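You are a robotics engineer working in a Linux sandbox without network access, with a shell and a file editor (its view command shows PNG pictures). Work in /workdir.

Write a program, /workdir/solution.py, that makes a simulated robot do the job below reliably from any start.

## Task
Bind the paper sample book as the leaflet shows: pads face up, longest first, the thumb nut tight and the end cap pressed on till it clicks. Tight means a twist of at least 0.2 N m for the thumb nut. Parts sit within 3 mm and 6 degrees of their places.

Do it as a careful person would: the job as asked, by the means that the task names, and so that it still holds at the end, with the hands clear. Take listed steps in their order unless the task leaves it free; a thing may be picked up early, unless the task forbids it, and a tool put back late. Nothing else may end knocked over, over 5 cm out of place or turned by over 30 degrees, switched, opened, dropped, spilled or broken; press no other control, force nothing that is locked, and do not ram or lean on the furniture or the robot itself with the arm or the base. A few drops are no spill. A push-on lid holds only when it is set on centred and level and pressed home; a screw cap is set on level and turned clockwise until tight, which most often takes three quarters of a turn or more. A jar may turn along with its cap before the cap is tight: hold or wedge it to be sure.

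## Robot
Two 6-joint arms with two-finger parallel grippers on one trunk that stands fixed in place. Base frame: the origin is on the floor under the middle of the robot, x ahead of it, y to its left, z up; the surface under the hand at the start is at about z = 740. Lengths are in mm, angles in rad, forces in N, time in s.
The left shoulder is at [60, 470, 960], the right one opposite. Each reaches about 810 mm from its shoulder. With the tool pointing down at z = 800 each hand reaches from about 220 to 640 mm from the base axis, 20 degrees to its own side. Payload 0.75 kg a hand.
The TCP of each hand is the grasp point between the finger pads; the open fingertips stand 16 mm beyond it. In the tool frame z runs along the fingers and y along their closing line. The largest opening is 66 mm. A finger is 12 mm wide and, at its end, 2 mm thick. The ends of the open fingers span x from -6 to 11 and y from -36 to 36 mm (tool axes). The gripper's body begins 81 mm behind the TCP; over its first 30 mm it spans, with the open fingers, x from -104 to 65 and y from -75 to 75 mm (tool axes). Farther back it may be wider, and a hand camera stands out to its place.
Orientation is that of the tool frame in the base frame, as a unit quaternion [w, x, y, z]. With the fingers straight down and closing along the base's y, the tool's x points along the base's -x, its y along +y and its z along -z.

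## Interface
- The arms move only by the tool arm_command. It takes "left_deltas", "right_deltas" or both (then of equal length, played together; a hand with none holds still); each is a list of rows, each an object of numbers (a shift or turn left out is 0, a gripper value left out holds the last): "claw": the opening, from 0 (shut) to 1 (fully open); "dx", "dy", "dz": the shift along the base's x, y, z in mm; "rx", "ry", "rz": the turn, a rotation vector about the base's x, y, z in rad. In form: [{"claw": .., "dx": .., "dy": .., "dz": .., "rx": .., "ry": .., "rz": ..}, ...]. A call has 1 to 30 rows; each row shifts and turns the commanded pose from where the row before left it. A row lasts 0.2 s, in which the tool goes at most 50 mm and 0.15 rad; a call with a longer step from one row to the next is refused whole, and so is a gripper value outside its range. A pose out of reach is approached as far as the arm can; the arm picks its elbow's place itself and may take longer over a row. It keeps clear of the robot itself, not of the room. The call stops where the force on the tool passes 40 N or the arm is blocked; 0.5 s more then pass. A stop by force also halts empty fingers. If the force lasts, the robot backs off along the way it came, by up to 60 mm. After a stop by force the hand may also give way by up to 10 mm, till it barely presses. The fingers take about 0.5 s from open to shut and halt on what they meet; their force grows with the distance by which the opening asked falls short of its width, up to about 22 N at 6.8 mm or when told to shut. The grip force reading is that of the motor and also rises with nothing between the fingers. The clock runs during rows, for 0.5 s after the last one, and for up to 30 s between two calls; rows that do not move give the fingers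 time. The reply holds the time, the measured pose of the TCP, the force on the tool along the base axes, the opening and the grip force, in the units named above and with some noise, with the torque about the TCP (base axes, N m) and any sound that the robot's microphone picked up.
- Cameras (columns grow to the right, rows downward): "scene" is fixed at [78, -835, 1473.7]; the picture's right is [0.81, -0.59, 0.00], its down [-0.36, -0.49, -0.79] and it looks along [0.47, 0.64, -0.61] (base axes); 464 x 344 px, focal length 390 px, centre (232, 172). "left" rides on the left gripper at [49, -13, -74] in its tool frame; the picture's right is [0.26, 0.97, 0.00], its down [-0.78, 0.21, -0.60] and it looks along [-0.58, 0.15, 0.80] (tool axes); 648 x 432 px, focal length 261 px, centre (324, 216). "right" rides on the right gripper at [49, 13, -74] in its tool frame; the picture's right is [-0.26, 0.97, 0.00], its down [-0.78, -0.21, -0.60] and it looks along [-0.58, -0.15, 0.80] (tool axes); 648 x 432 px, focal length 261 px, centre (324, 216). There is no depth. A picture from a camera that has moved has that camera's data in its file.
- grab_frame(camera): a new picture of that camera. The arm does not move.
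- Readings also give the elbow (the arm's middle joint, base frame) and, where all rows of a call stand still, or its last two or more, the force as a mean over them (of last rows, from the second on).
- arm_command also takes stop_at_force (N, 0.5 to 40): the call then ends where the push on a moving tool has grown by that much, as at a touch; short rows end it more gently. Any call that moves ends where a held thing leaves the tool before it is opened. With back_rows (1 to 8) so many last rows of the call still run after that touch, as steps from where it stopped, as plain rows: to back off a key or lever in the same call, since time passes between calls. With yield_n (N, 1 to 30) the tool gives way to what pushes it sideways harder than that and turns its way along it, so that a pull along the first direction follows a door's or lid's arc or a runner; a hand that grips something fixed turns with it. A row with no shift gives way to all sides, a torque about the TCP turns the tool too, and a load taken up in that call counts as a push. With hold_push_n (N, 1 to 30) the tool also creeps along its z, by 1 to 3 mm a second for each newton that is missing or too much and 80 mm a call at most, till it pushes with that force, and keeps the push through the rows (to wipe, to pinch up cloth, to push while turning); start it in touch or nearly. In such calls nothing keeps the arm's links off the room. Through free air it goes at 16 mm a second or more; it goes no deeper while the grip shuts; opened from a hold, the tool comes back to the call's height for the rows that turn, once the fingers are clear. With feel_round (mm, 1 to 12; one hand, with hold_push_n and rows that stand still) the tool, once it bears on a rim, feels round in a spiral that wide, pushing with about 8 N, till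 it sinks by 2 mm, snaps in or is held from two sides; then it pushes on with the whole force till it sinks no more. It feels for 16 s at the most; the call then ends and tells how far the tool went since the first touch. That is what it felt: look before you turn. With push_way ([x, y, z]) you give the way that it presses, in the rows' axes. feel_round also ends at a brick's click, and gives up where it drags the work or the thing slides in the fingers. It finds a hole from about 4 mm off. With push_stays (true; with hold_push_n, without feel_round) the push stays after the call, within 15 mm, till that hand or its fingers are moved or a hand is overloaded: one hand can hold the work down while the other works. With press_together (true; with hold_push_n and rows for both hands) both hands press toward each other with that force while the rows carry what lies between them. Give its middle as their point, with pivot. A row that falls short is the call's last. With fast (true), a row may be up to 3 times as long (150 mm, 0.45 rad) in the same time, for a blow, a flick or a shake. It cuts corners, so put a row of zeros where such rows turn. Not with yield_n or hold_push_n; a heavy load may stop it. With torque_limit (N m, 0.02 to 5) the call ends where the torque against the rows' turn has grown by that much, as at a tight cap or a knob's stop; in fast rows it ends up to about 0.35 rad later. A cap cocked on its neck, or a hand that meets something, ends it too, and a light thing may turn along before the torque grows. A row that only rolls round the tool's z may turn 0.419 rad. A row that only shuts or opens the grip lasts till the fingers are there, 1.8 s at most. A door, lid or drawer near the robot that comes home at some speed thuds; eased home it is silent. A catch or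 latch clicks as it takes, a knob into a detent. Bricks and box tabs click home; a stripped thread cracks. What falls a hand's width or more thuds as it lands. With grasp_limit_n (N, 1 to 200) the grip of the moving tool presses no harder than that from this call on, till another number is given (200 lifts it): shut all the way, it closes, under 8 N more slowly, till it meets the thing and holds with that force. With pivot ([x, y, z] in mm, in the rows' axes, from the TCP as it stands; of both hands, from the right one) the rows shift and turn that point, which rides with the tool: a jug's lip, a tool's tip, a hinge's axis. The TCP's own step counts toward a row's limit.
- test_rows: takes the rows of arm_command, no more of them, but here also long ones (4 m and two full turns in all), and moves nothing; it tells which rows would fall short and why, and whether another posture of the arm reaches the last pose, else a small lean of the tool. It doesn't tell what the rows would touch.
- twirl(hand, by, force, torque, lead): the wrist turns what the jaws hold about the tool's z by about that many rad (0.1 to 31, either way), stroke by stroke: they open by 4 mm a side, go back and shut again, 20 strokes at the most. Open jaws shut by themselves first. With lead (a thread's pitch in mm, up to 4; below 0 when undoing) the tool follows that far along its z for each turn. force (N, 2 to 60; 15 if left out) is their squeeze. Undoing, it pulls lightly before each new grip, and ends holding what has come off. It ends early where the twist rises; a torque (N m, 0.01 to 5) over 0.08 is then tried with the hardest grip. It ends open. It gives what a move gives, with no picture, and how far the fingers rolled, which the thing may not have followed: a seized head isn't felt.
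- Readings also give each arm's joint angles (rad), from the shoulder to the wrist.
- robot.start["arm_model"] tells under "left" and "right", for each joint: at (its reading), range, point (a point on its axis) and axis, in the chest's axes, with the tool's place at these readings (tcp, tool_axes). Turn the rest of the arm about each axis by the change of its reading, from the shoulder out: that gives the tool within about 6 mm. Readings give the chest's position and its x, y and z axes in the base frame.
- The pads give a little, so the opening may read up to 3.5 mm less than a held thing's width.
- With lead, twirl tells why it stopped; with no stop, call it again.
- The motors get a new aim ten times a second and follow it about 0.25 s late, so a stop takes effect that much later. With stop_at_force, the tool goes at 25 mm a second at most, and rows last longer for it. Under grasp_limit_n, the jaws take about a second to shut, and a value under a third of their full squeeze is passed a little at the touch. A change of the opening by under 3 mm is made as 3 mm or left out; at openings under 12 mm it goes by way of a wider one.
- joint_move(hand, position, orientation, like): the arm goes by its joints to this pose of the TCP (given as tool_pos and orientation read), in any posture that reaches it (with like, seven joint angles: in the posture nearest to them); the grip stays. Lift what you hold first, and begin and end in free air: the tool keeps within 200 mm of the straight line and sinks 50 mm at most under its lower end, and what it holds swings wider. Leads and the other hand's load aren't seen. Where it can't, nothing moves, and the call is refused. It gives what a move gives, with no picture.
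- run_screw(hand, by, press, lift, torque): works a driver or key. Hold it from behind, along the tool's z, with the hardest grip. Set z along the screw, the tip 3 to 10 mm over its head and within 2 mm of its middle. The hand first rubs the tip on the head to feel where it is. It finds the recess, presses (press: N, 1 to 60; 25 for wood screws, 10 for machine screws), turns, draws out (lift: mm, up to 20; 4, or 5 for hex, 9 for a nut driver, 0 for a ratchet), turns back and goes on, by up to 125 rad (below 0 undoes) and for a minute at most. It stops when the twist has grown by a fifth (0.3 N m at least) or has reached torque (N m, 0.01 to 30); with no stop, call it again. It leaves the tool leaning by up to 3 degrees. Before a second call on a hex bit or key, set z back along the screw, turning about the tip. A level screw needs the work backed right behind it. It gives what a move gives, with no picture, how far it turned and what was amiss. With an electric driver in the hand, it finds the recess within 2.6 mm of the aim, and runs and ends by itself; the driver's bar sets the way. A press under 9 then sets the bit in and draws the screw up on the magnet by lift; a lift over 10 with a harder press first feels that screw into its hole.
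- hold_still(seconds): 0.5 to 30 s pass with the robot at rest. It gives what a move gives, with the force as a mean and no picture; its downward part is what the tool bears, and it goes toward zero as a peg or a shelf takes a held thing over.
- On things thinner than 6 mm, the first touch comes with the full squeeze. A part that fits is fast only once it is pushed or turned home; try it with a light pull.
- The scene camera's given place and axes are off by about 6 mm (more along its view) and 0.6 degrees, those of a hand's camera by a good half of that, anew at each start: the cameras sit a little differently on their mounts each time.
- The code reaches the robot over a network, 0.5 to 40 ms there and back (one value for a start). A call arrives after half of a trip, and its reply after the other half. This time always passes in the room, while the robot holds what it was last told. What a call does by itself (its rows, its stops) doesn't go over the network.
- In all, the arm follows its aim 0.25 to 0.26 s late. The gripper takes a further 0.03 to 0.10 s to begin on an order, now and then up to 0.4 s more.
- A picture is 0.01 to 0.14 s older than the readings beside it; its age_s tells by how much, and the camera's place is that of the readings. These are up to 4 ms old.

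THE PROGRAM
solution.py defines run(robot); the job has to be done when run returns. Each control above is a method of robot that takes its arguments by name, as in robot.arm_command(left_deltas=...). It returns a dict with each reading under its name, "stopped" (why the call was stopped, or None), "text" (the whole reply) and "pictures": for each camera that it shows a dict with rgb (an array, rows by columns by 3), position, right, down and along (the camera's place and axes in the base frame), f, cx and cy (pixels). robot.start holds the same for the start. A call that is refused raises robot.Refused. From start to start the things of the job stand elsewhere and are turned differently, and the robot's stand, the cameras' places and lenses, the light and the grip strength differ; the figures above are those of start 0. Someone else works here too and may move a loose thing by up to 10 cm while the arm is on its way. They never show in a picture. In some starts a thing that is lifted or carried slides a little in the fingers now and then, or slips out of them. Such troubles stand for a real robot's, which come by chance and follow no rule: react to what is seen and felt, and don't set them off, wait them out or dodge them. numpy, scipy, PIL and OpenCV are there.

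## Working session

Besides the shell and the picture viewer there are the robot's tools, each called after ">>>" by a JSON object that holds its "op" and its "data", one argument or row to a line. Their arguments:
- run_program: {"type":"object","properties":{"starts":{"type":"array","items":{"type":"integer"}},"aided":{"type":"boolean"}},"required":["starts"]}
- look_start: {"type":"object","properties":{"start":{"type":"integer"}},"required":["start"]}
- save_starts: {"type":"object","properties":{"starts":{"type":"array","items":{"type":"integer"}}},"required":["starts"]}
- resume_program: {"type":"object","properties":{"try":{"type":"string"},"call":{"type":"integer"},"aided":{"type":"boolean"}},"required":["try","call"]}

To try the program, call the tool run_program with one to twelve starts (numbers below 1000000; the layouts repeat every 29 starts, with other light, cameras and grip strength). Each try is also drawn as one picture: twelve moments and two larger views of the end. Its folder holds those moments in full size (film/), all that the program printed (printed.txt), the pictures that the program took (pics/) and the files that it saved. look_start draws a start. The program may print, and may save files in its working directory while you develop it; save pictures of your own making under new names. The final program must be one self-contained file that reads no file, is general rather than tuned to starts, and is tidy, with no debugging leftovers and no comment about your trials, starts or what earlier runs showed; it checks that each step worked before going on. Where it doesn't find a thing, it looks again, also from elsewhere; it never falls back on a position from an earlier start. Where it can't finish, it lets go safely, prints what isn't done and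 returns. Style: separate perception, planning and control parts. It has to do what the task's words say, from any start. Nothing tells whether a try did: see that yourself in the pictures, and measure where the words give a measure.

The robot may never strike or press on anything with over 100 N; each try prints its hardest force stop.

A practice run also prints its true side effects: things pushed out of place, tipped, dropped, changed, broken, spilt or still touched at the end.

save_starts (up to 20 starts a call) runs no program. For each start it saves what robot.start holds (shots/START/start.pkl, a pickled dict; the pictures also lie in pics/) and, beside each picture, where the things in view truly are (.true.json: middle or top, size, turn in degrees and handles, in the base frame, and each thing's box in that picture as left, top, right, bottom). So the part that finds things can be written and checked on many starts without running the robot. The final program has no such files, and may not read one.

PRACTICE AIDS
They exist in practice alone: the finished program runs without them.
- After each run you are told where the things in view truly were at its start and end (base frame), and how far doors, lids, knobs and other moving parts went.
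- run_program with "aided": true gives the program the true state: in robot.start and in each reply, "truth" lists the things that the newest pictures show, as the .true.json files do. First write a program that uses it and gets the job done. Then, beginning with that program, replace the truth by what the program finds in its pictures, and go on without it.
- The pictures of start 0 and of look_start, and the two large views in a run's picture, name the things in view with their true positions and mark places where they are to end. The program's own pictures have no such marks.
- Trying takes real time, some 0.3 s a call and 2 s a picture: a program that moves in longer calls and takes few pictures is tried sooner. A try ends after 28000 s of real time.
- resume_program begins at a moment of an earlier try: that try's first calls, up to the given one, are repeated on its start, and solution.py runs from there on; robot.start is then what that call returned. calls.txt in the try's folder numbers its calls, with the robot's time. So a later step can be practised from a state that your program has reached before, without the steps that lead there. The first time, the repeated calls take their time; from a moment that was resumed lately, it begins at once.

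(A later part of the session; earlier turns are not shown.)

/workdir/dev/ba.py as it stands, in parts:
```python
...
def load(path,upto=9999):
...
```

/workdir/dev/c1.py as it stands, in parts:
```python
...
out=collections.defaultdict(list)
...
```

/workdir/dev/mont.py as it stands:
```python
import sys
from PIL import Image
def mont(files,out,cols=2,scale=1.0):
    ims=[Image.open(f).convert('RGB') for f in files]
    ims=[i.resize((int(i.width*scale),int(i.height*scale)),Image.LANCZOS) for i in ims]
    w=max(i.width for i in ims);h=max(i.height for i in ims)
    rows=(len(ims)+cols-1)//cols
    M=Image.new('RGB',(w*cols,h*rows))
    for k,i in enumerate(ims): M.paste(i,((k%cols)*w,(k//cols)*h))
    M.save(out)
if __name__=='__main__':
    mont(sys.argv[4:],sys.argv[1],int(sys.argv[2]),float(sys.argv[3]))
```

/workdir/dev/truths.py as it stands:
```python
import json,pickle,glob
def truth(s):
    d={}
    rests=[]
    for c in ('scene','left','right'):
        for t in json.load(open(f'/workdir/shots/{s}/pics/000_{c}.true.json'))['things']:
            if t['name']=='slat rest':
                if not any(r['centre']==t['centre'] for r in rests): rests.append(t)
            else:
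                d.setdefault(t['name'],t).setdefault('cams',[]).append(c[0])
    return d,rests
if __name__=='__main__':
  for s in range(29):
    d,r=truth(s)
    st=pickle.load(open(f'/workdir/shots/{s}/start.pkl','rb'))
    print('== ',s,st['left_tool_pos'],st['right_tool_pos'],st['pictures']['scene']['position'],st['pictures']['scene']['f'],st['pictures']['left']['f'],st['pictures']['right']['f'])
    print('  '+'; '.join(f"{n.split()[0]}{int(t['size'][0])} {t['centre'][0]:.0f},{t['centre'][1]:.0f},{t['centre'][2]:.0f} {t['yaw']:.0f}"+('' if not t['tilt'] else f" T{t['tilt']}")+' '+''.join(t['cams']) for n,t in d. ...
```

View /workdir/start0/pics/000_scene.png

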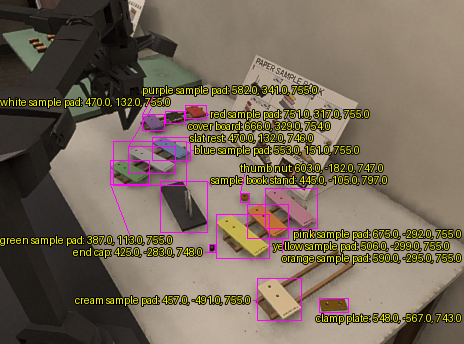

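View /workdir/start0/pics/000_right.png

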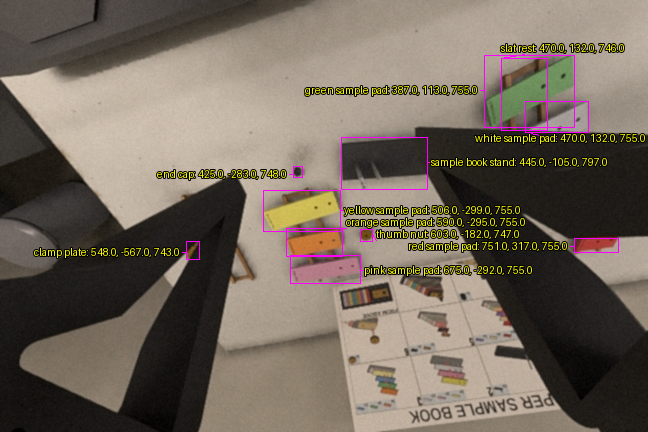

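```bash
cd /workdir && python3 dev/truths.py | cut -c1-700; cat dev/f2.py | head -80; ls runs/004_start0/pics runs/006_start5/pics | head -60
```

```text
==  0 [338.9, 102.5, 1004.1] [291.8, -201.1, 1123.6] [  78.  -835.  1473.7] 390.1 260.9 260.9
  sample190 445,-105,797 80 slr; white168 470,132,755 -74 slr; pink157 675,-292,755 -92 slr; yellow146 506,-299,755 -86 slr; blue135 553,151,755 -79 slr; green124 387,113,755 -74 slr; orange113 590,-295,755 -92 slr; purple102 582,341,755 -96 slr; cream91 457,-491,755 -93 slr; red80 751,317,755 -95 slr; cover70 666,329,754 -95 slr; clamp56 548,-567,743 -32 slr; thumb26 603,-182,747 75 slr; end15 425,-283,748 -155 slr
==  1 [345.4, 77.1, 1003.6] [355.3, -220.8, 1061.9] [   71.9 -1068.5  1793.3] 472.6 260.9 260.9
  sample190 456,-201,797 174 slr; white168 521,17,755 -79 slr; pink157 662,-407,755 -94 slr; yellow146 492,-407,755 -88 slr; blue135 605,28,755 -84 slr; green124 437,5,755 -79 slr; orange113 577,-407,755 -94 slr; purple102 388,202,755 -74 slr; cream91 458,-584,755 -111 slr; red80 553,243,755 -73 slr; cover70 470,223,754 -73 slr; clamp56 386,-427,743 -142 slr; thumb26 645,172,747 82 slr; end15 624,-121,748 103 slr
==  2 [287.4, 37.2, 1066.6] [349.3, -229.8, 1034.7] [ 250.9  690.8 1610.7] 375.4 260.9 260.9
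  sample190 467,-72,797 4 slr; white168 518,105,755 -105 slr; pink157 670,-286,755 -82 slr; yellow146 504,-321,755 -76 slr; blue135 599,78,755 -110 slr; green124 437,132,755 -105 slr; orange113 587,-303,755 -82 slr; purple102 421,320,755 -58 slr; cream91 415,-487,755 -98 slr; red80 569,405,755 -57 slr; cover70 495,362,754 -57 slr; clamp56 662,-504,743 -97 slr; thumb26 585,-204,747 29 slr; end15 598,-156,748 -93 slr
==  3 [269.0, 108.4, 1082.1] [322.0, -147.7, 1005.2] [ 261.5  732.2 1602.5] 338.8 260.9 260.9
  sample190 565,-16,797 -178 slr; white168 471,169,755 -69 slr; pink157 657,-236,755 -107 slr; yellow146 492,-199,755 -101 slr; blue135 552,195,755 -74 slr; green124 390,142,755 -69 slr; orange113 574,-217,755 -107 slr; purple102 420,453,755 -117 slr; cream91 553,-411,755 -85 slr; red80 569,371,755 -116 slr; cover70 494,412,754 -116 slr; clamp56 334,-486,743 75 slr; thumb26 328,5,747 41 slr; end15 576,49,748 -115 slr
==  4 [290.0, -5.6, 1002.9] [305.8, -373.3, 1136.7] [ 172.  -963.3 1412.6] 367.4 260.9 260.9
  sample190 434,-246,797 173 slr; white168 473,44,755 -116 slr; pink157 671,-423,755 -93 slr; yellow146 501,-426,755 -87 slr; blue135 548,3,755 -121 slr; green124 399,85,755 -116 slr; orange113 586,-425,755 -93 slr; purple102 391,224,755 -89 slr; cream91 449,-597,755 -105 slr; red80 561,220,755 -88 slr; cover70 476,222,754 -88 slr; clamp56 323,-481,743 -46 slr; thumb26 623,-147,747 -17 slr
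==  5 [340.7, 96.5, 1004.5] [267.2, -114.0, 1085.0] [ 111.1 -651.6 1672.3] 442.3 260.9 260.9
  sample190 420,-56,797 18 slr; white168 572,114,755 -91 slr; pink157 660,-265,755 -102 slr; yellow146 492,-241,755 -96 slr; blue135 657,108,755 -96 slr; green124 488,120,755 -91 slr; orange113 576,-253,755 -102 slr; purple102 486,259,755 -88 slr; cream91 602,-459,755 -97 slr; red80 656,259,755 -87 slr; cover70 571,259,754 -87 slr; clamp56 768,-468,755 30 slr; thumb26 393,55,747 -43 slr; end15 661,-66,748 -118 slr
==  6 [260.4, 128.3, 1077.8] [315.4, -160.6, 1074.5] [ 295.4  605.7 1663.3] 372.1 260.9 260.9
  sample190 562,43,797 1 slr; white168 595,197,755 -85 slr; pink157 609,-182,755 -80 slr; yellow146 444,-223,755 -74 slr; blue135 680,201,755 -90 slr; green124 510,193,755 -85 slr; orange113 526,-203,755 -80 slr; purple102 483,398,755 -102 slr; cream91 515,-444,755 -73 slr; red80 647,356,755 -101 slr; cover70 565,377,754 -101 slr; clamp56 634,-442,750 -163 T30 slr; thumb26 456,-44,747 -64 slr; end15 395,8,748 -32 slr
==  7 [288.5, 29.5, 1047.0] [389.0, -357.6, 1098.9] [ -402.3 -1073.9  2172.6] 472.6 260.9 260.9
  sample190 483,-128,797 -92 slr; white168 544,98,755 -73 slr; pink157 583,-330,755 -99 slr; yellow146 413,-317,755 -93 slr; blue135 627,118,755 -78 slr; green124 462,78,755 -73 slr; orange113 498,-323,755 -99 slr; purple102 367,282,755 -98 slr; cream91 452,-482,755 -94 slr; red80 534,251,755 -97 slr; cover70 451,267,754 -97 slr; clamp56 553,-638,743 160 slr; thumb26 595,-183,747 69 slr
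==  8 [286.8, 44.6, 1042.7] [290.5, -203.5, 1113.4] [ 178.  -915.6 1425. ] 406.0 260.9 260.9
  sample190 385,-135,797 135 slr; white168 555,50,755 -85 slr; pink157 674,-346,755 -95 slr; yellow146 504,-342,755 -89 slr; blue135 640,53,755 -90 slr; green124 470,47,755 -85 slr; orange113 589,-344,755 -95 slr; purple102 447,210,755 -93 slr; cream91 561,-525,755 -111 slr; red80 617,196,755 -92 slr; cover70 532,203,754 -92 slr; clamp56 349,-327,743 -31 slr; thumb26 626,-119,747 -23 slr; end15 631,-196,748 -51 slr
==  9 [271.0, 104.6, 1073.6] [315.9, -159.9, 1043.4] [ 183.2 -829.3 1421.4] 361.2 260.9 260.9
  sample190 439,-43,797 162 slr; white168 590,162,755 -87 slr; pink157 552,-212,755 -68 slr; yellow146 398,-286,755 -62 slr; blue135 675,162,755 -92 slr; green124 505,161,755 -87 slr; orange113 475,-249,755 -68 slr; purple102 447,341,755 -74 slr; cream91 421,-447,755 -98 slr; red80 612,382,755 -73 slr; cover70 530,362,754 -73 slr; clamp56 667,-145,743 69 slr; thumb26 600,-44,747 24 slr; end15 595,23,748 -102 slr
==  10 [351.3, 40.8, 1003.4] [356.8, -278.7, 1051.4] [ -114.5 -1183.1  1567.8] 472.6 260.9 260.9
  sample190 350,-144,797 -96 slr; white168 476,30,755 -96 slr; pink157 604,-354,755 -99 slr; yellow146 435,-338,755 -93 slr; blue135 560,17,755 -101 slr; green124 392,44,755 -96 slr; orange113 519,-346,755 -99 slr; purple102 526,204,755 -93 slr; cream91 490,-540,755 -112 slr; red80 695,191,755 -92 slr; cover70 610,198,754 -92 slr; clamp56 572,-175,743 -113 slr; thumb26 628,-86,747 166 slr
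==  11 [336.0, 112.3, 1004.9] [356.7, -218.4, 1052.0] [-119.9  594.  1920.3] 472.6 260.9 260.9
  sample190 415,-20,797 168 slr; white168 547,178,755 -93 slr; pink157 646,-266,755 -102 slr; yellow146 478,-241,755 -96 slr; blue135 631,169,755 -98 slr; green124 462,188,755 -93 slr; orange113 562,-254,755 -102 slr; purple102 447,340,755 -79 slr; cream91 546,-412,755 -89 slr; red80 615,367,755 -78 slr; cover70 531,353,754 -78 slr; clamp56 328,-237,743 -148 slr; thumb26 611,-89,747 -153 slr; end15 631,-36,748 134 slr
==  12 [286.9, 45.3, 1065.8] [321.3, -267.9, 1097.3] [  31.7 -855.7 1428.1] 472.6 260.9 260.9
  sample190 393,-106,797 147 slr; white168 460,87,755 -77 slr; pink157 619,-344,755 -111 slr; yellow146 457,-294,755 -105 slr; blue135 544,102,755 -82 slr; green124 377,73,755 -77 slr; orange113 538,-319,755 -111 slr; purple102 500,268,755 -62 slr; cream91 598,-549,755 -76 slr; red80 654,342,755 -61 slr; cover70 577,305,754 -61 slr; clamp56 779,-485,753 -9 T13 slr; thumb26 675,-130,747 -30 slr; end15 350,-446,748 140 slr
==  13 [347.2, 66.8, 1003.7] [352.1, -227.0, 1085.5] [ 187.8 -983.  1437.7] 361.8 260.9 260.9
  sample190 513,-78,797 -9 slr; white168 482,90,755 -91 slr; pink157 599,-334,755 -89 slr; yellow146 430,-348,755 -83 slr; blue135 567,85,755 -96 slr; green124 398,96,755 -91 slr; orange113 515,-341,755 -89 slr; purple102 555,264,755 -92 slr; cream91 446,-595,755 -76 slr; red80 724,253,755 -91 slr; cover70 640,258,754 -91 slr; clamp56 609,-524,755 138 slr; thumb26 692,-185,747 65 slr; end15 524,-469,748 61 slr
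==  14 [337.3, 107.7, 1028.2] [285.7, -209.3, 1130.1] [ 236.9 -888.7 1526.4] 352.4 260.9 260.9
  sample190 526,-144,797 4 slr; white168 547,119,755 -78 slr; pink157 674,-276,755 -92 slr; yellow146 504,-283,755 -86 slr; blue135 631,133,755 -83 slr; green124 463,105,755 -78 slr; orange113 589,-280,755 -92 slr; purple102 537,280,755 -84 slr; cream91 525,-557,755 -58 slr; red80 707,293,755 -83 slr; cover70 622,286,754 -83 slr; clamp56 304,-330,743 28 slr; thumb26 555,-40,747 8 slr; end15 362,-110,748 -139 slr
==  15 [354.0, 12.4, 1003.0] [395.9, -341.7, 1075.0] [ 221.4 -909.  1425.8] 365.4 260.9 260.9
  sample190 373,-104,797 15 slr; white168 518,82,755 -109 slr; pink157 633,-339,755 -93 slr; yellow146 463,-341,755 -87 slr; blue135 597,50,755 -114 slr; green124 440,115,755 -109 slr; orange113 548,-340,755 -93 slr; purple102 527,322,755 -112 slr; cream91 498,-521,755 -101 slr; red80 681,252,755 -111 slr; cover70 604,287,754 -111 slr; clamp56 346,-499,743 -13 slr; thumb26 676,-220,747 -158 slr; end15 402,-193,748 -79 slr
==  16 [349.4, 60.0, 1026.7] [369.4, -370.1, 1086.1] [  26.6 -914.6 1476.9] 429.4 260.9 260.9
  sample190 459,-233,797 -162 slr; white168 508,-61,755 -84 slr; pink157 615,-406,755 -93 slr; yellow146 445,-409,755 -87 slr; blue135 593,-56,755 -89 slr; green124 423,-65,755 -84 slr; orange113 530,-407,755 -93 slr; purple102 485,200,755 -85 slr; cream91 546,-615,755 -71 slr; red80 654,209,755 -84 slr; cover70 569,205,754 -84 slr; clamp56 443,-669,743 23 slr; thumb26 427,68,747 69 slr; end15 364,-436,748 77 slr
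==  17 [354.3, 3.4, 1002.4] [336.5, -248.7, 1111.5] [  131.9 -1048.5  1795.9] 472.6 260.9 260.9
  sample190 572,-164,797 -6 slr; white168 502,45,755 -84 slr; pink157 672,-395,755 -94 slr; yellow146 502,-395,755 -88 slr; blue135 586,50,755 -89 slr; green124 417,40,755 -84 slr; orange113 587,-395,755 -94 slr; purple102 411,212,755 -88 slr; cream91 571,-551,755 -89 slr; red80 581,212,755 -87 slr; cover70 496,212,754 -87 slr; clamp56 329,-308,743 178 slr; thumb26 445,-121,747 174 slr; end15 367,-443,748 -78 slr
==  18 [332.4, 122.8, 1040.4] [323.2, -144.4, 1004.0] [ 172.9  476.8 1710.7] 383.4 260.9 260.9
  sample190 497,-19,797 -84 slr; white168 574,196,755 -92 slr; pink157 670,-244,755 -87 slr; yellow146 501,-264,755 -81 slr; blue135 659,189,755 -97 slr; green124 490,203,755 -92 slr; orange113 585,-254,755 -87 slr; purple102 478,401,755 -86 slr; cream91 455,-437,755 -95 slr; red80 648,406,755 -85 slr; cover70 563,403,754 -85 slr; clamp56 658,-400,750 -137 T14 slr; thumb26 295,-62,747 73 slr; end15 579,-71,748 113 slr
==  19 [337.0, 108.3, 1004.0] [374.1, -186.5, 1005.5] [ 205.6 -889.  1425.8] 358.5 260.9 260.9
  sample190 414,-15,797 -101 slr; white168 587,185,755 -87 slr; pink157 568,-269,755 -91 slr; yellow146 398,-276,755 -85 slr; blue135 672,185,755 -92 slr; green124 502,185,755 -87 slr; orange113 483,-273,755 -91 slr; cream91 495,-506,755 -59 slr; red80 699,356,755 -100 slr; cover70 616,374,754 -100 slr; clamp56 561,-101,743 -87 slr; thumb26 528,66,747 -52 slr
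==  20 [285.1, 56.9, 1061.6] [359.5, -214.3, 1065.6] [ 174.1  416.2 1663.8] 403.1 260.9 260.9
  sample190 464,-125,797 -22 slr; white168 471,83,755 -92 slr; pink157 652,-304,755 -98 slr; yellow146 483,-292,755 -92 slr; blue135 555,76,755 -97 slr; green124 386,91,755 -92 slr; orange113 568,-298,755 -98 slr; purple102 475,257,755 -81 slr; cream91 471,-497,755 -111 slr; red80 644,278,755 -80 slr; cover70 559,268,754 -80 slr; clamp56 544,-471,750 89 T14 slr; thumb26 604,-84,747 -20 slr; end15 341,-318,748 -82 slr
==  21 [345.3, 76.1, 1035.2] [311.1, -169.2, 1108.6] [ 289.6 -772.1 1485.8] 338.2 260.9 260.9
  sample190 515,-53,797 -93 slr; white168 565,158,755 -90 slr; pink157 575,-284,755 -93 slr; yellow146 405,-287,755 -87 slr; blue135 650,153,755 -95 slr; green124 480,162,755 -90 slr; orange113 490,-285,755 -93 slr; purple102 466,345,755 -101 slr; cream91 427,-431,755 -99 slr; red80 631,306,755 -100 slr; cover70 548,326,754 -100 slr; clamp56 703,-319,743 7 slr; thumb26 605,-46,747 95 slr; end15 443,-142,748 -159 slr
==  22 [289.9, 18.2, 1071.4] [360.6, -390.0, 1134.0] [  242.3 -1013.4  1512.2] 383.4 260.9 260.9
  sample190 395,-235,797 165 slr; white168 501,23,755 -102 slr; pink157 654,-405,755 -95 slr; yellow146 484,-403,755 -89 slr; blue135 582,0,755 -107 slr; green124 419,45,755 -102 slr; orange113 569,-404,755 -95 slr; purple102 462,237,755 -78 slr; cream91 611,-555,755 -93 slr; red80 629,266,755 -77 slr; cover70 546,251,754 -77 slr; clamp56 656,-642,743 154 slr; thumb26 654,-149,747 -70 slr; end15 396,-319,748 -36 slr
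==  23 [286.9, 43.1, 1073.4] [340.9, -242.7, 1079.4] [-4.0000e-01 -1.1343e+03  1.6600e+03] 472.6 260.9 260.9
  sample190 426,-155,797 48 slr; white168 534,75,755 -98 slr; pink157 663,-376,755 -97 slr; yellow146 494,-367,755 -91 slr; blue135 617,59,755 -103 slr; green124 450,92,755 -98 slr; orange113 578,-372,755 -97 slr; purple102 505,243,755 -90 slr; cream91 407,-542,755 -84 slr; red80 675,237,755 -89 slr; cover70 590,240,754 -89 slr; clamp56 599,-246,743 144 slr; thumb26 699,-257,747 20 slr
==  24 [324.5, 141.7, 1005.3] [298.0, -191.7, 1118.5] [  99.9 -844.  1443. ] 392.8 260.9 260.9
  sample190 622,-47,797 73 slr; white168 587,173,755 -80 slr; pink157 602,-279,755 -104 slr; yellow146 434,-249,755 -98 slr; blue135 671,184,755 -85 slr; green124 502,162,755 -80 slr; orange113 518,-264,755 -104 slr; purple102 455,366,755 -63 slr; cream91 406,-461,755 -92 slr; red80 609,439,755 -62 slr; cover70 532,403,754 -62 slr; clamp56 674,-486,743 -18 slr; thumb26 506,-84,747 -6 slr; end15 383,-49,748 -12 slr
==  25 [354.0, 15.3, 1002.3] [293.9, -338.7, 1107.6] [-302.3 -909.6 1855.9] 472.6 260.9 260.9
  sample190 417,-205,797 115 slr; white168 471,2,755 -85 slr; pink157 592,-434,755 -100 slr; yellow146 424,-415,755 -94 slr; blue135 556,5,755 -90 slr; green124 386,0,755 -85 slr; orange113 508,-425,755 -100 slr; purple102 451,250,755 -90 slr; cream91 493,-562,755 -94 slr; red80 620,245,755 -89 slr; cover70 536,248,754 -89 slr; clamp56 625,-679,743 -52 slr; thumb26 647,-207,747 117 slr
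==  26 [336.6, 109.7, 1003.6] [291.0, -201.5, 1110.9] [  33.1 -771.9 1425.1] 426.7 260.9 260.9
  sample190 454,-70,797 -89 slr; white168 553,147,755 -75 slr; pink157 645,-273,755 -79 slr; yellow146 481,-318,755 -73 slr; blue135 636,165,755 -80 slr; green124 470,129,755 -75 slr; orange113 563,-296,755 -79 slr; purple102 517,317,755 -82 slr; cream91 484,-458,755 -91 slr; red80 686,335,755 -81 slr; cover70 601,326,754 -81 slr; clamp56 367,-392,743 -40 slr; thumb26 546,-145,747 -155 slr; end15 558,-97,748 -137 slr
==  27 [288.0, 32.6, 1055.9] [333.9, -252.4, 1074.0] [ 276.4 -794.  1667.2] 307.5 260.9 260.9
  sample190 552,-150,797 75 slr; white168 577,76,755 -63 slr; pink157 610,-368,755 -96 slr; yellow146 440,-362,755 -90 slr; blue135 655,110,755 -68 slr; green124 499,42,755 -63 slr; orange113 525,-365,755 -96 slr; purple102 516,243,755 -69 slr; cream91 401,-571,755 -92 slr; red80 676,300,755 -68 slr; cover70 596,272,754 -68 slr; clamp56 551,-586,753 -159 T28 slr; thumb26 408,-119,747 39 slr; end15 441,-247,748 -26 slr
==  28 [289.9, 12.1, 1046.2] [467.4, -373.6, 1031.4] [  92.   445.8 1626.1] 345.2 260.9 260.9
  sample190 439,-171,797 170 slr; white168 502,59,755 -108 slr; pink157 676,-358,755 -101 slr; yellow146 508,-338,755 -95 slr; blue135 582,28,755 -113 slr; green124 423,89,755 -108 slr; orange113 592,-348,755 -101 slr; purple102 385,295,755 -107 slr; cream91 393,-507,755 -104 slr; red80 546,239,755 -106 slr; cover70 465,267,754 -106 slr; clamp56 321,-334,743 91 slr; thumb26 581,-128,747 -96 slr; end15 416,-88,748 98 slr
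from f1 import *
import scipy.sparse as sp
def sample(img,uv):
    uv=uv.astype(np.float32);return cv2.remap(img,uv[...,0],uv[...,1],cv2.INTER_LINEAR,borderMode=cv2.BORDER_REPLICATE)
st=pickle.load(open(f'/workdir/shots/0/start.pkl','rb'))
M0={h:pose(np.array(R).T,p) for h,R,p in(('left',[[.2562,.9666,0],[-.7756,.2056,-.5968],[-.5768,.153,.8024]],[48.4,-12.85,-74.03]),('right',[[-.2556,.9668,0],[-.7758,-.205,-.5967],[-.5769,-.1527,.8024]],[48.65,12.95,-75.35]))}
for h in M0: M0[h][:3,:3]=Rotation.from_matrix(M0[h][:3,:3]).as_matrix()
def proj(M,P): c=carry(inverse(M),P);return 260.9*c[...,:2]/np.maximum(c[...,2:],5)+[323.5,215.5]
M=M0['right'].copy();M[1,3]=10.8
def tri(a,b): return least_squares(lambda p:np.r_[proj(M,p*[1,-1,1])-a,proj(M,p)-b],[0,33,0.]).x
def ray(b,y):
    d=M[:3,:3]@np.r_[(np.array(b)-[323.5,215.5])/260.9,1];return M[:3,3]+d*(y-M[1,3])/d[1]
def online(b,a0,a1):
    # point on right finger's pixel b whose mirror lies on the left line a0-a1
    a0,a1=np.array(a0),np.array(a1);n=unit(a1-a0)[::-1]*[1,-1]
    y=least_squares(lambda y:(proj(M,ray(b,y[0])*[1,-1,1])-a0)@n,[40.]).x[0];return ray(b,y)
A=tri((235.4,173.5),(415.8,127.3));B=tri((246,195.4),(416,154));D=tri((121.5,315.4),(568.5,237.7))
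A2=online((640,135),(235.4,173.5),(38,275));B2=online((548,388),(246,195.4),(200,427));D2=online((530,217),(121.5,315.4),(197,242))
seg=np.array([[A,A2],[A,B],[B,B2],[D2,D]]);seg[:,:,1]-=33
print(seg)
OUT=np.array([[1,0,0.],[0,0,1],[-1,0,0],[-1,0,0]])
U=[np.linspace(.04,.9,24),np.linspace(.2,.8,6),np.linspace(.03,.9,24),np.linspace(.1,.9,8)]
def pts(seg,w):
    P=[];T=[];O=[];I=[]
    for sg in(1,-1):
        for k in range(4):
            p=seg[k,0]+U[k][:,None]*(seg[k,1]-seg[k,0]);m=np.array([1,sg,1])
            P.append((p+[0,w/2,0])*m);T.append(np.tile(unit(seg[k,1]-seg[k,0])*m,(len(p),1)));O.append(np.tile(OUT[k]*m if k!=1 else np.array([0,-1,0.2])*m,(len(p),1)));I+= [k]*len(p)
    return np.concatenate(P),np.concatenate(T),np.concatenate(O),np.array(I)
def meas(v,seg,M,rng):
    P,T,O,I=pts(seg,v['w']);u=proj(M,P);t=unit(proj(M,P+.2*T)-u);n=t[:,::-1]*[1,-1];n*=np.sign(((proj(M,P+.2*O)-u)*n).sum(1))[:,None]
    s=np.arange(-rng-1.5,rng+1.51,.5);prof=sample(v['g'],u[:,None]+s[None,:,None]*n[:,None]);d=prof[:,2:]-prof[:,:-2];s=s[1:-1]
    d=d*(np.minimum(prof[:,:-2],1e9)<v['dark'])
    j=np.clip((d*np.exp(-.5*(s/rng/1.5)**2)).argmax(1),1,len(s)-2);i=np.arange(len(j));d=prof[:,2:]-prof[:,:-2];a,b,c=d[i,j-1],d[i,j],d[i,j+1]
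    off=s[j]+np.clip(.25*(a-c)/np.minimum(a-2*b+c,-1e-6),-.5,.5);ok=(b>v['dark']*.1)&(u[:,0]>3)&(u[:,0]<644)&(u[:,1]<428)
    return n,(u*n).sum(1)+off,ok
V=[]
for s in range(29):
    st=pickle.load(open(f'/workdir/shots/{s}/start.pkl','rb'))
    for h in M0: V.append(dict(cam=(s,h),h=h,rgb=st['pictures'][h]['rgb'],w=st[h+'_grip_width']))
for s in(0,5):
    L=pickle.load(open(f'/workdir/runs/006_start{s}/log.pkl','rb'))
    for i,(n,kw,r,c) in enumerate(L):
        if n=='grab_frame' and L[i-1][2][kw['camera']+'_tool_pos'][2]>1050 and L[i-1][2][kw['camera']+'_grip_width']>20: h=kw['camera'];V.append(dict(cam=(s,h),h=h,rgb=r['pictures'][h]['rgb'],w=L[i-1][2][h+'_grip_width']))
for v in V:
    v['g']=cv2.GaussianBlur(v['rgb'].astype(np.float32).mean(2),(0,0),.7);v['dark']=np.percentile(v['g'],80)*.75
cams=sorted({v['cam'] for v in V});X={c:np.zeros(6) for c in cams};SG=np.array([3,3,3,.01,.01,.01])
def fitcam(v,x,seg,rngs):
    for rng in rngs:
        n,tg,ok=meas(v,seg,nudged(M0[v['h']],x),rng);P=pts(seg,v['w'])[0]
        f=lambda x:np.r_[((proj(nudged(M0[v['h']],x),P)*n).sum(1)-tg)[ok]/max(.3,rng/5),x/SG]
        r=least_squares(f,x,loss='cauchy',x_scale=SG,max_nfev=10);x=r.x
    return x,(abs(r.fun[:-6])<3).sum()
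for v in V[:58]:
    X[v['cam']],k=fitcam(v,np.zeros(6),seg,(45,30,15,8,4));v['k']=k
for it,rng in enumerate((6,4,3,2)):
    Ms=[meas(v,seg,nudged(M0[v['h']],X[v['cam']]),rng) for v in V];seg0=seg.copy()
    def f(p):
        sg=p[:24].reshape(4,2,3);out=[]
        for v,(n,tg,ok) in zip(V,Ms):
            i=cams.index(v['cam']);out.append(np.where(ok,(proj(nudged(M0[v['h']],p[24+6*i:30+6*i]),pts(sg,v['w'])[0])*n).sum(1)-tg,0)/.3/(1 if v['w']<60 else 2))
        return np.r_[np.concatenate(out),(p[24:].reshape(-1,6)/SG).ravel(),(p[:24]-seg0.ravel())/5]
    p0=np.r_[seg.ravel(),np.concatenate([X[c] for c in cams])];N=len(Ms[0][0])
    S=sp.lil_matrix((len(f(p0)),len(p0)))
    for k,v in enumerate(V):
        i=cams.index(v['cam']);S[k*N:(k+1)*N,:24]=1;S[k*N:(k+1)*N,24+6*i:30+6*i]=1
    for k in range(len(p0)-24): S[len(V)*N+k,24+k]=1
    for k in range(24): S[len(V)*N+len(p0)-24+k,k]=1
    from scipy.optimize._numdiff import approx_derivative,group_columns
    S=S.tocsr();G=group_columns(S);p=p0
    for k in range(5):
        r=f(p);Jm=approx_derivative(f,p,method='2-point',abs_step=1e-5,sparsity=(S,G));w=np.ones(len(r));w[:len(V)*N]=1/(1+(r[:len(V)*N]/max(1,rng/2))**2)
        p=p-np.linalg.solve((Jm.T@sp.diags(w)@Jm).toarray(),Jm.T@(w*r))
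    seg=p[:24].reshape(4,2,3)
    for i,c in enumerate(cams): X[c]=p[24+6*i:30+6*i]
    print(rng,'mad px',np.median(abs(r[:len(V)*N]))*.6);print(seg.reshape(4,6))
for h in M0:
    x=np.array([X[c] for c in cams if c[1]==h])*[1,1,1,57.3,57.3,57.3];print(h,x.mean(0),x.std(0),abs(x).max(0))
for s in(0,5,1,2): print(s,[X[(s,h)]*[1,1,1,57.3,57.3,57.3] for h in M0])
print([int((abs(r[k*N:(k+1)*N])<1.5).sum()-(~Ms[k][2]).sum()) for k in range(len(V))])
runs/004_start0/pics:
000_left.json
000_left.png
000_right.json
000_right.png
000_scene.json
000_scene.png
002_right.json
002_right.png
004_right.json
004_right.png
006_right.json
006_right.png
009_right.json
009_right.png
011_right.json
011_right.png
013_right.json
013_right.png
015_right.json
015_right.png
017_right.json
017_right.png
020_right.json
020_right.png
022_right.json
022_right.png
024_right.json
024_right.png
027_right.json
027_right.png
029_right.json
029_right.png
031_right.json
031_right.png
033_right.json
033_right.png
037_right.json
037_right.png

runs/006_start5/pics:
000_left.json
000_left.png
000_right.json
000_right.png
000_scene.json
000_scene.png
004_right.json
004_right.png
007_right.json
007_right.png
009_right.json
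009_right.png
012_right.json
012_right.png
014_right.json
014_right.png
016_right.json
016_right.png
019_right.json
```

```bash
cd /workdir && python3 dev/mont.py v/m.png 3 0.8 $(ls runs/004_start0/pics/*_right.png | sed -n '2,13p') && ls runs/004_start0/pics/*_right.png; cat shots/0/pics/000_right.true.json | head -c 2500
```

```text
runs/004_start0/pics/000_right.png
runs/004_start0/pics/002_right.png
runs/004_start0/pics/004_right.png
runs/004_start0/pics/006_right.png
runs/004_start0/pics/009_right.png
runs/004_start0/pics/011_right.png
runs/004_start0/pics/013_right.png
runs/004_start0/pics/015_right.png
runs/004_start0/pics/017_right.png
runs/004_start0/pics/020_right.png
runs/004_start0/pics/022_right.png
runs/004_start0/pics/024_right.png
runs/004_start0/pics/027_right.png
runs/004_start0/pics/029_right.png
runs/004_start0/pics/031_right.png
runs/004_start0/pics/033_right.png
runs/004_start0/pics/037_right.png
{"time_s": 0.0, "things": [{"name": "sample book stand", "centre": [445.0, -105.0, 797.0], "size": [190.0, 70.0, 114.0], "yaw": 80.0, "tilt": 0, "foot_top_z": [740.0, 854.0], "box": [341, 137, 427, 189]}, {"name": "white sample pad", "centre": [470.0, 132.0, 755.0], "size": [168.0, 48.0, 7.0], "yaw": -74.0, "tilt": 0, "foot_top_z": [752.0, 759.0], "box": [525, 101, 588, 132]}, {"name": "pink sample pad", "centre": [675.0, -292.0, 755.0], "size": [157.0, 48.0, 7.0], "yaw": -92.0, "tilt": 0, "foot_top_z": [752.0, 759.0], "box": [290, 255, 360, 283]}, {"name": "yellow sample pad", "centre": [506.0, -299.0, 755.0], "size": [146.0, 48.0, 7.0], "yaw": -86.0, "tilt": 0, "foot_top_z": [752.0, 759.0], "box": [263, 190, 340, 231]}, {"name": "blue sample pad", "centre": [553.0, 151.0, 755.0], "size": [135.0, 48.0, 7.0], "yaw": -79.0, "tilt": 0, "foot_top_z": [752.0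, 759.0]}, {"name": "green sample pad", "centre": [387.0, 113.0, 755.0], "size": [124.0, 48.0, 7.0], "yaw": -74.0, "tilt": 0, "foot_top_z": [752.0, 759.0], "box": [484, 55, 574, 127]}, {"name": "orange sample pad", "centre": [590.0, -295.0, 755.0], "size": [113.0, 48.0, 7.0], "yaw": -92.0, "tilt": 0, "foot_top_z": [752.0, 759.0], "box": [286, 228, 342, 256]}, {"name": "purple sample pad", "centre": [582.0, 341.0, 755.0], "size": [102.0, 48.0, 7.0], "yaw": -96.0, "tilt": 0, "foot_top_z": [752.0, 759.0]}, {"name": "cream sample pad", "centre": [457.0, -491.0, 755.0], "size": [91.0, 48.0, 7.0], "yaw": -93.0, "tilt": 0, "foot_top_z": [752.0, 759.0]}, {"name": "red sample pad", "centre": [751.0, 317.0, 755.0], "size": [80.0, 48.0, 7.0], "yaw": -95.0, "tilt": 0, "foot_top_z": [752.0, 759.0], "box": [574, 238, 618, 252]}, {"name": "cover board", "centre": [666.0, 329.0, 754.0], "size": [70.0, 48.0, 5.0], "yaw": -95.0, "tilt": 0, "foot_top_z": [752.0, 757.0]}, {"name": "clamp plate", "centre": [548.0, -567.0, 743.0], "size": [56.0, 26.0, 6.0], "yaw": -32.0, "tilt": 0, "foot_top_z": [740.0, 746.0], "box": [186, 241, 199, 259]}, {"name": "thumb nut", "centre": [603.0, -182.0, 747.0], "size": [26.0, 26.0, 14.0], "yaw": 75.0, "tilt": 0, "foot_top_z": [740.0, 754.0], "box": [360, 229, 372, 241]}, {"name": "end cap", "centre": [425.0, -283.0, 748.0], "size": [15.0, 15.0, 16.0], "yaw": -155.0, "tilt": 0, "foot_top_z": [740.0, 756.0], "box": [293, 166, 302, 177]}, {"name": "slat rest", "centre": [470.0, 132.0, 746.0], "size": [56.0, 250.0, 12.0], "yaw": -77.0, "tilt": 0, "foot_top_z": [740.0, 752.0], "box": [501, 58, 547, 
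```

View /workdir/v/m.png

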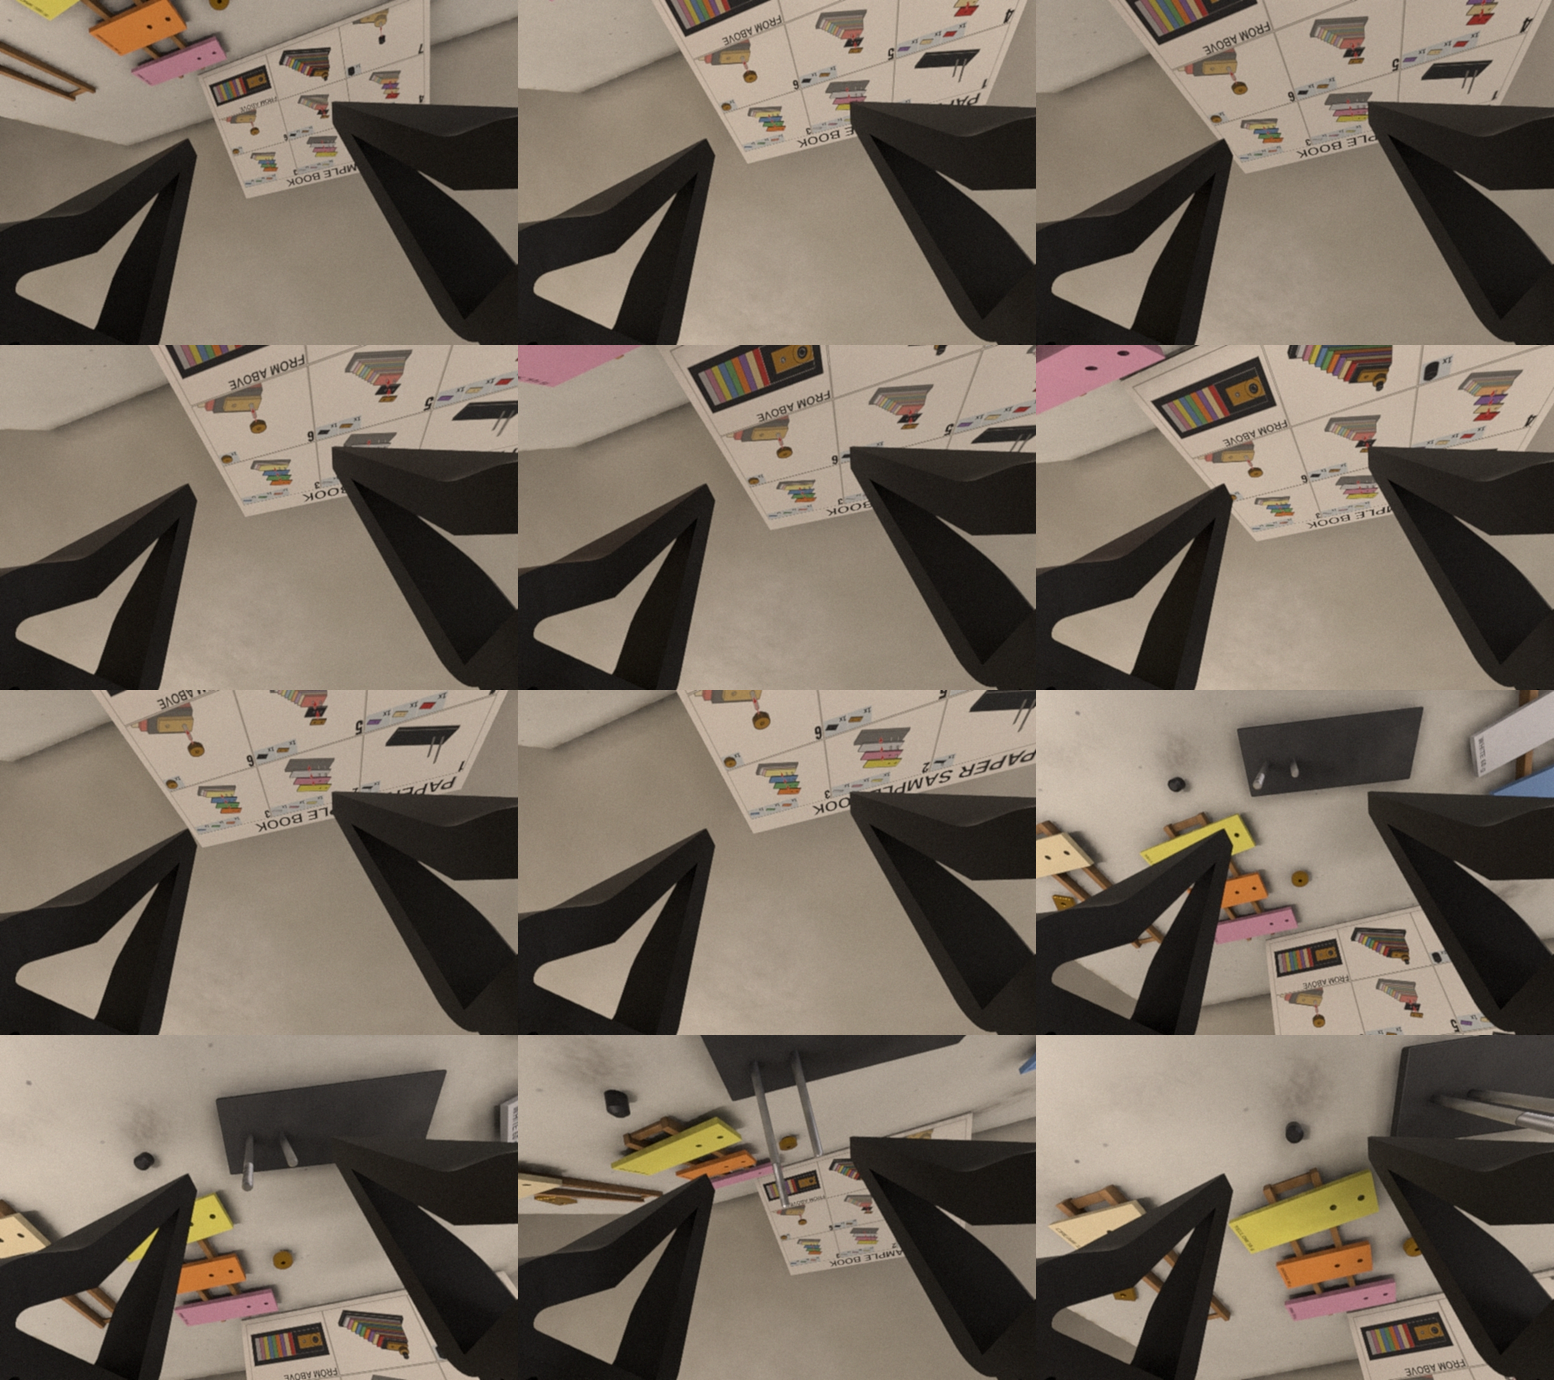

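```bash
cd /workdir && cat dev/c1.py; python3 - <<'E'
import pickle,numpy as np
for run in ('006_start0','008_start5'):
    L=pickle.load(open(f'runs/{run}/log.pkl','rb'))
    t=0;q=None;out=[]
    for n,kw,r,c in L:
        if 'time_s' in r and n!='grab_frame':
            if n=='joint_move':
                h=kw['hand'];dq=np.array(r[h+'_joint angles'])-prev[h+'_joint angles']
                out.append(f"{r['time_s']-t:.1f}s dq={np.abs(dq).max():.2f} d={np.linalg.norm(np.array(r[h+'_tool_pos'])-prev[h+'_tool_pos']):.0f}")
            t=r['time_s'];prev=r
    print(run,out[:30])
    print([ (n,kw) for n,kw,r,c in L if n=='joint_move'][:1])
print(L[0][2].keys()); print(L[0][2]['arm_model']['right'])
print([r['text'] for n,kw,r,c in L if n=='joint_move'][0])
E
```

```text
import pickle,numpy as np,cv2,collections,json
from f1 import *
# colour statistics: scatter of white-balanced log chroma inside truth boxes' eroded blobs
out=collections.defaultdict(list)
W=np.full((900,1100,3),255,np.uint8)
def xy(a,b): return (int(450+a*260),int(600-b*260))
for s in range(29):
    st=pickle.load(open(f'/workdir/shots/{s}/start.pkl','rb'))
    for h in('left','right'):
        im=cv2.GaussianBlur(st['pictures'][h]['rgb'].astype(np.float32),(0,0),1.)
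        top=im[20:110].reshape(-1,3);g=top.mean(1);t=np.median(top[g>np.percentile(g,40)],0)
        l=np.log((im+4)/(t+4));a=l[...,0]-l[...,1];b=l[...,1]-l[...,2];lum=l.mean(2)
        e=np.max([np.abs(cv2.Sobel(l[...,k],cv2.CV_32F,dx,1-dx)) for k in range(3) for dx in(0,1)],0)/8
        m=(e<.03)&(lum>-1.25)&(np.hypot(a,b)>.03);m[300:]=0
        n,lab,stt,cen=cv2.connectedComponentsWithStats(m.astype(np.uint8),connectivity=4)
        for k in range(1,n):
            if stt[k,4]<25: continue
            mm=lab==k;c=np.median(im[mm]/t*170,0).clip(0,255)
            cv2.circle(W,xy(np.median(a[mm]),np.median(b[mm])),2 if stt[k,4]<150 else 4,tuple(map(int,c[::-1])),-1)
for v in np.arange(-1.5,2.6,.5):
    cv2.line(W,xy(v,-1.1),xy(v,2.3),(200,200,200));cv2.line(W,xy(-1.7,v),xy(2.5,v),(200,200,200))
    cv2.putText(W,str(v),xy(v,-1.05),0,.5,(0,0,0));cv2.putText(W,str(v),xy(-1.6,v),0,.5,(0,0,0))
cv2.imwrite('/workdir/v/c.png',W)
006_start0 []
[]
008_start5 ['1.6s dq=0.71 d=304', '1.6s dq=0.82 d=321']
[('joint_move', {'hand': 'left', 'position': [380.0, 400.0, 1000.0], 'orientation': [np.float64(0.0), np.float64(0.0), np.float64(1.0), np.float64(0.0)]})]
dict_keys(['stopped', 'text', 'time_s', 'left_tool_pos', 'left_orientation', 'left_force', 'left_ft_torque', 'left_grip_width', 'left_grasp_force', 'left_joint angles', 'left_elbow', 'right_tool_pos', 'right_orientation', 'right_force', 'right_ft_torque', 'right_grip_width', 'right_grasp_force', 'right_joint angles', 'right_elbow', 'chest position', 'chest axes', 'truth', 'pictures', 'arm_model'])
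{'at': [1.0451, 0.19338, 0.0, 1.23796, -0.00175, 1.71793, 1.04353], 'range': [[-3.05433, 3.05433], [-1.81514, 1.22173], [0.0, 0.0], [0.03491, 3.10669], [-3.05433, 3.05433], [-1.8326, 2.19911], [-3.05433, 3.05433]], 'point': [[60.0, -470.0, -48.1], [60.0, -470.0, 0.0], [60.0, -470.0, 0.0], [118.3, -369.6, 283.0], [217.6, -198.3, 310.8], [267.3, -112.6, 324.7], [267.1, -113.4, 220.0]], 'axis': [[0.0, 0.0, 1.0], [-0.865, 0.5019, 0.0], [0.0, 0.0, 0.0], [-0.865, 0.5019, 0.0], [0.497, 0.8565, 0.1391], [-0.8648, 0.5021, -0.0018], [-0.0022, -0.0074, -1.0]], 'slides': [False, False, False, False, False, False, False], 'tcp': [267.0, -114.1, 125.0], 'tool_axes': [[-1.0, -0.0005, 0.0015], [-0.0005, 1.0, -0.0074], [-0.0014, -0.0074, -1.0]]}
time_s: 1.6
left_tool_pos: [380.5, 397.6, 990.3]
left_orientation: [-0.018, 0.001, 1.0, 0.003]
left_force: [13.0, -4.4, 3.4]
left_ft_torque: [-0.06, 0.41, 0.05]
left_grip_width: 66.0
left_grasp_force: 0.0
left_joint angles: [0.222, -0.051, 0.0, 1.864, 0.002, 1.361, 0.218]
left_elbow: [103.0, 460.0, 1263.0]
right_tool_pos: [267.3, -114.3, 1085.1]
right_orientation: [0.0, 0.0, 1.0, -0.004]
right_force: [-2.5, -4.3, -4.3]
right_ft_torque: [0.41, -0.11, 0.0]
right_grip_width: 66.0
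right_grasp_force: 0.1
right_joint angles: [1.045, 0.194, 0.0, 1.237, -0.003, 1.719, 1.044]
right_elbow: [118.0, -370.0, 1242.9]
chest position: [0.1, -0.1, 960.0]
chest axes: [[1.0, 0.0001, 0.0], [-0.0001, 1.0, 0.0], [0.0, 0.0, 1.0]]
```

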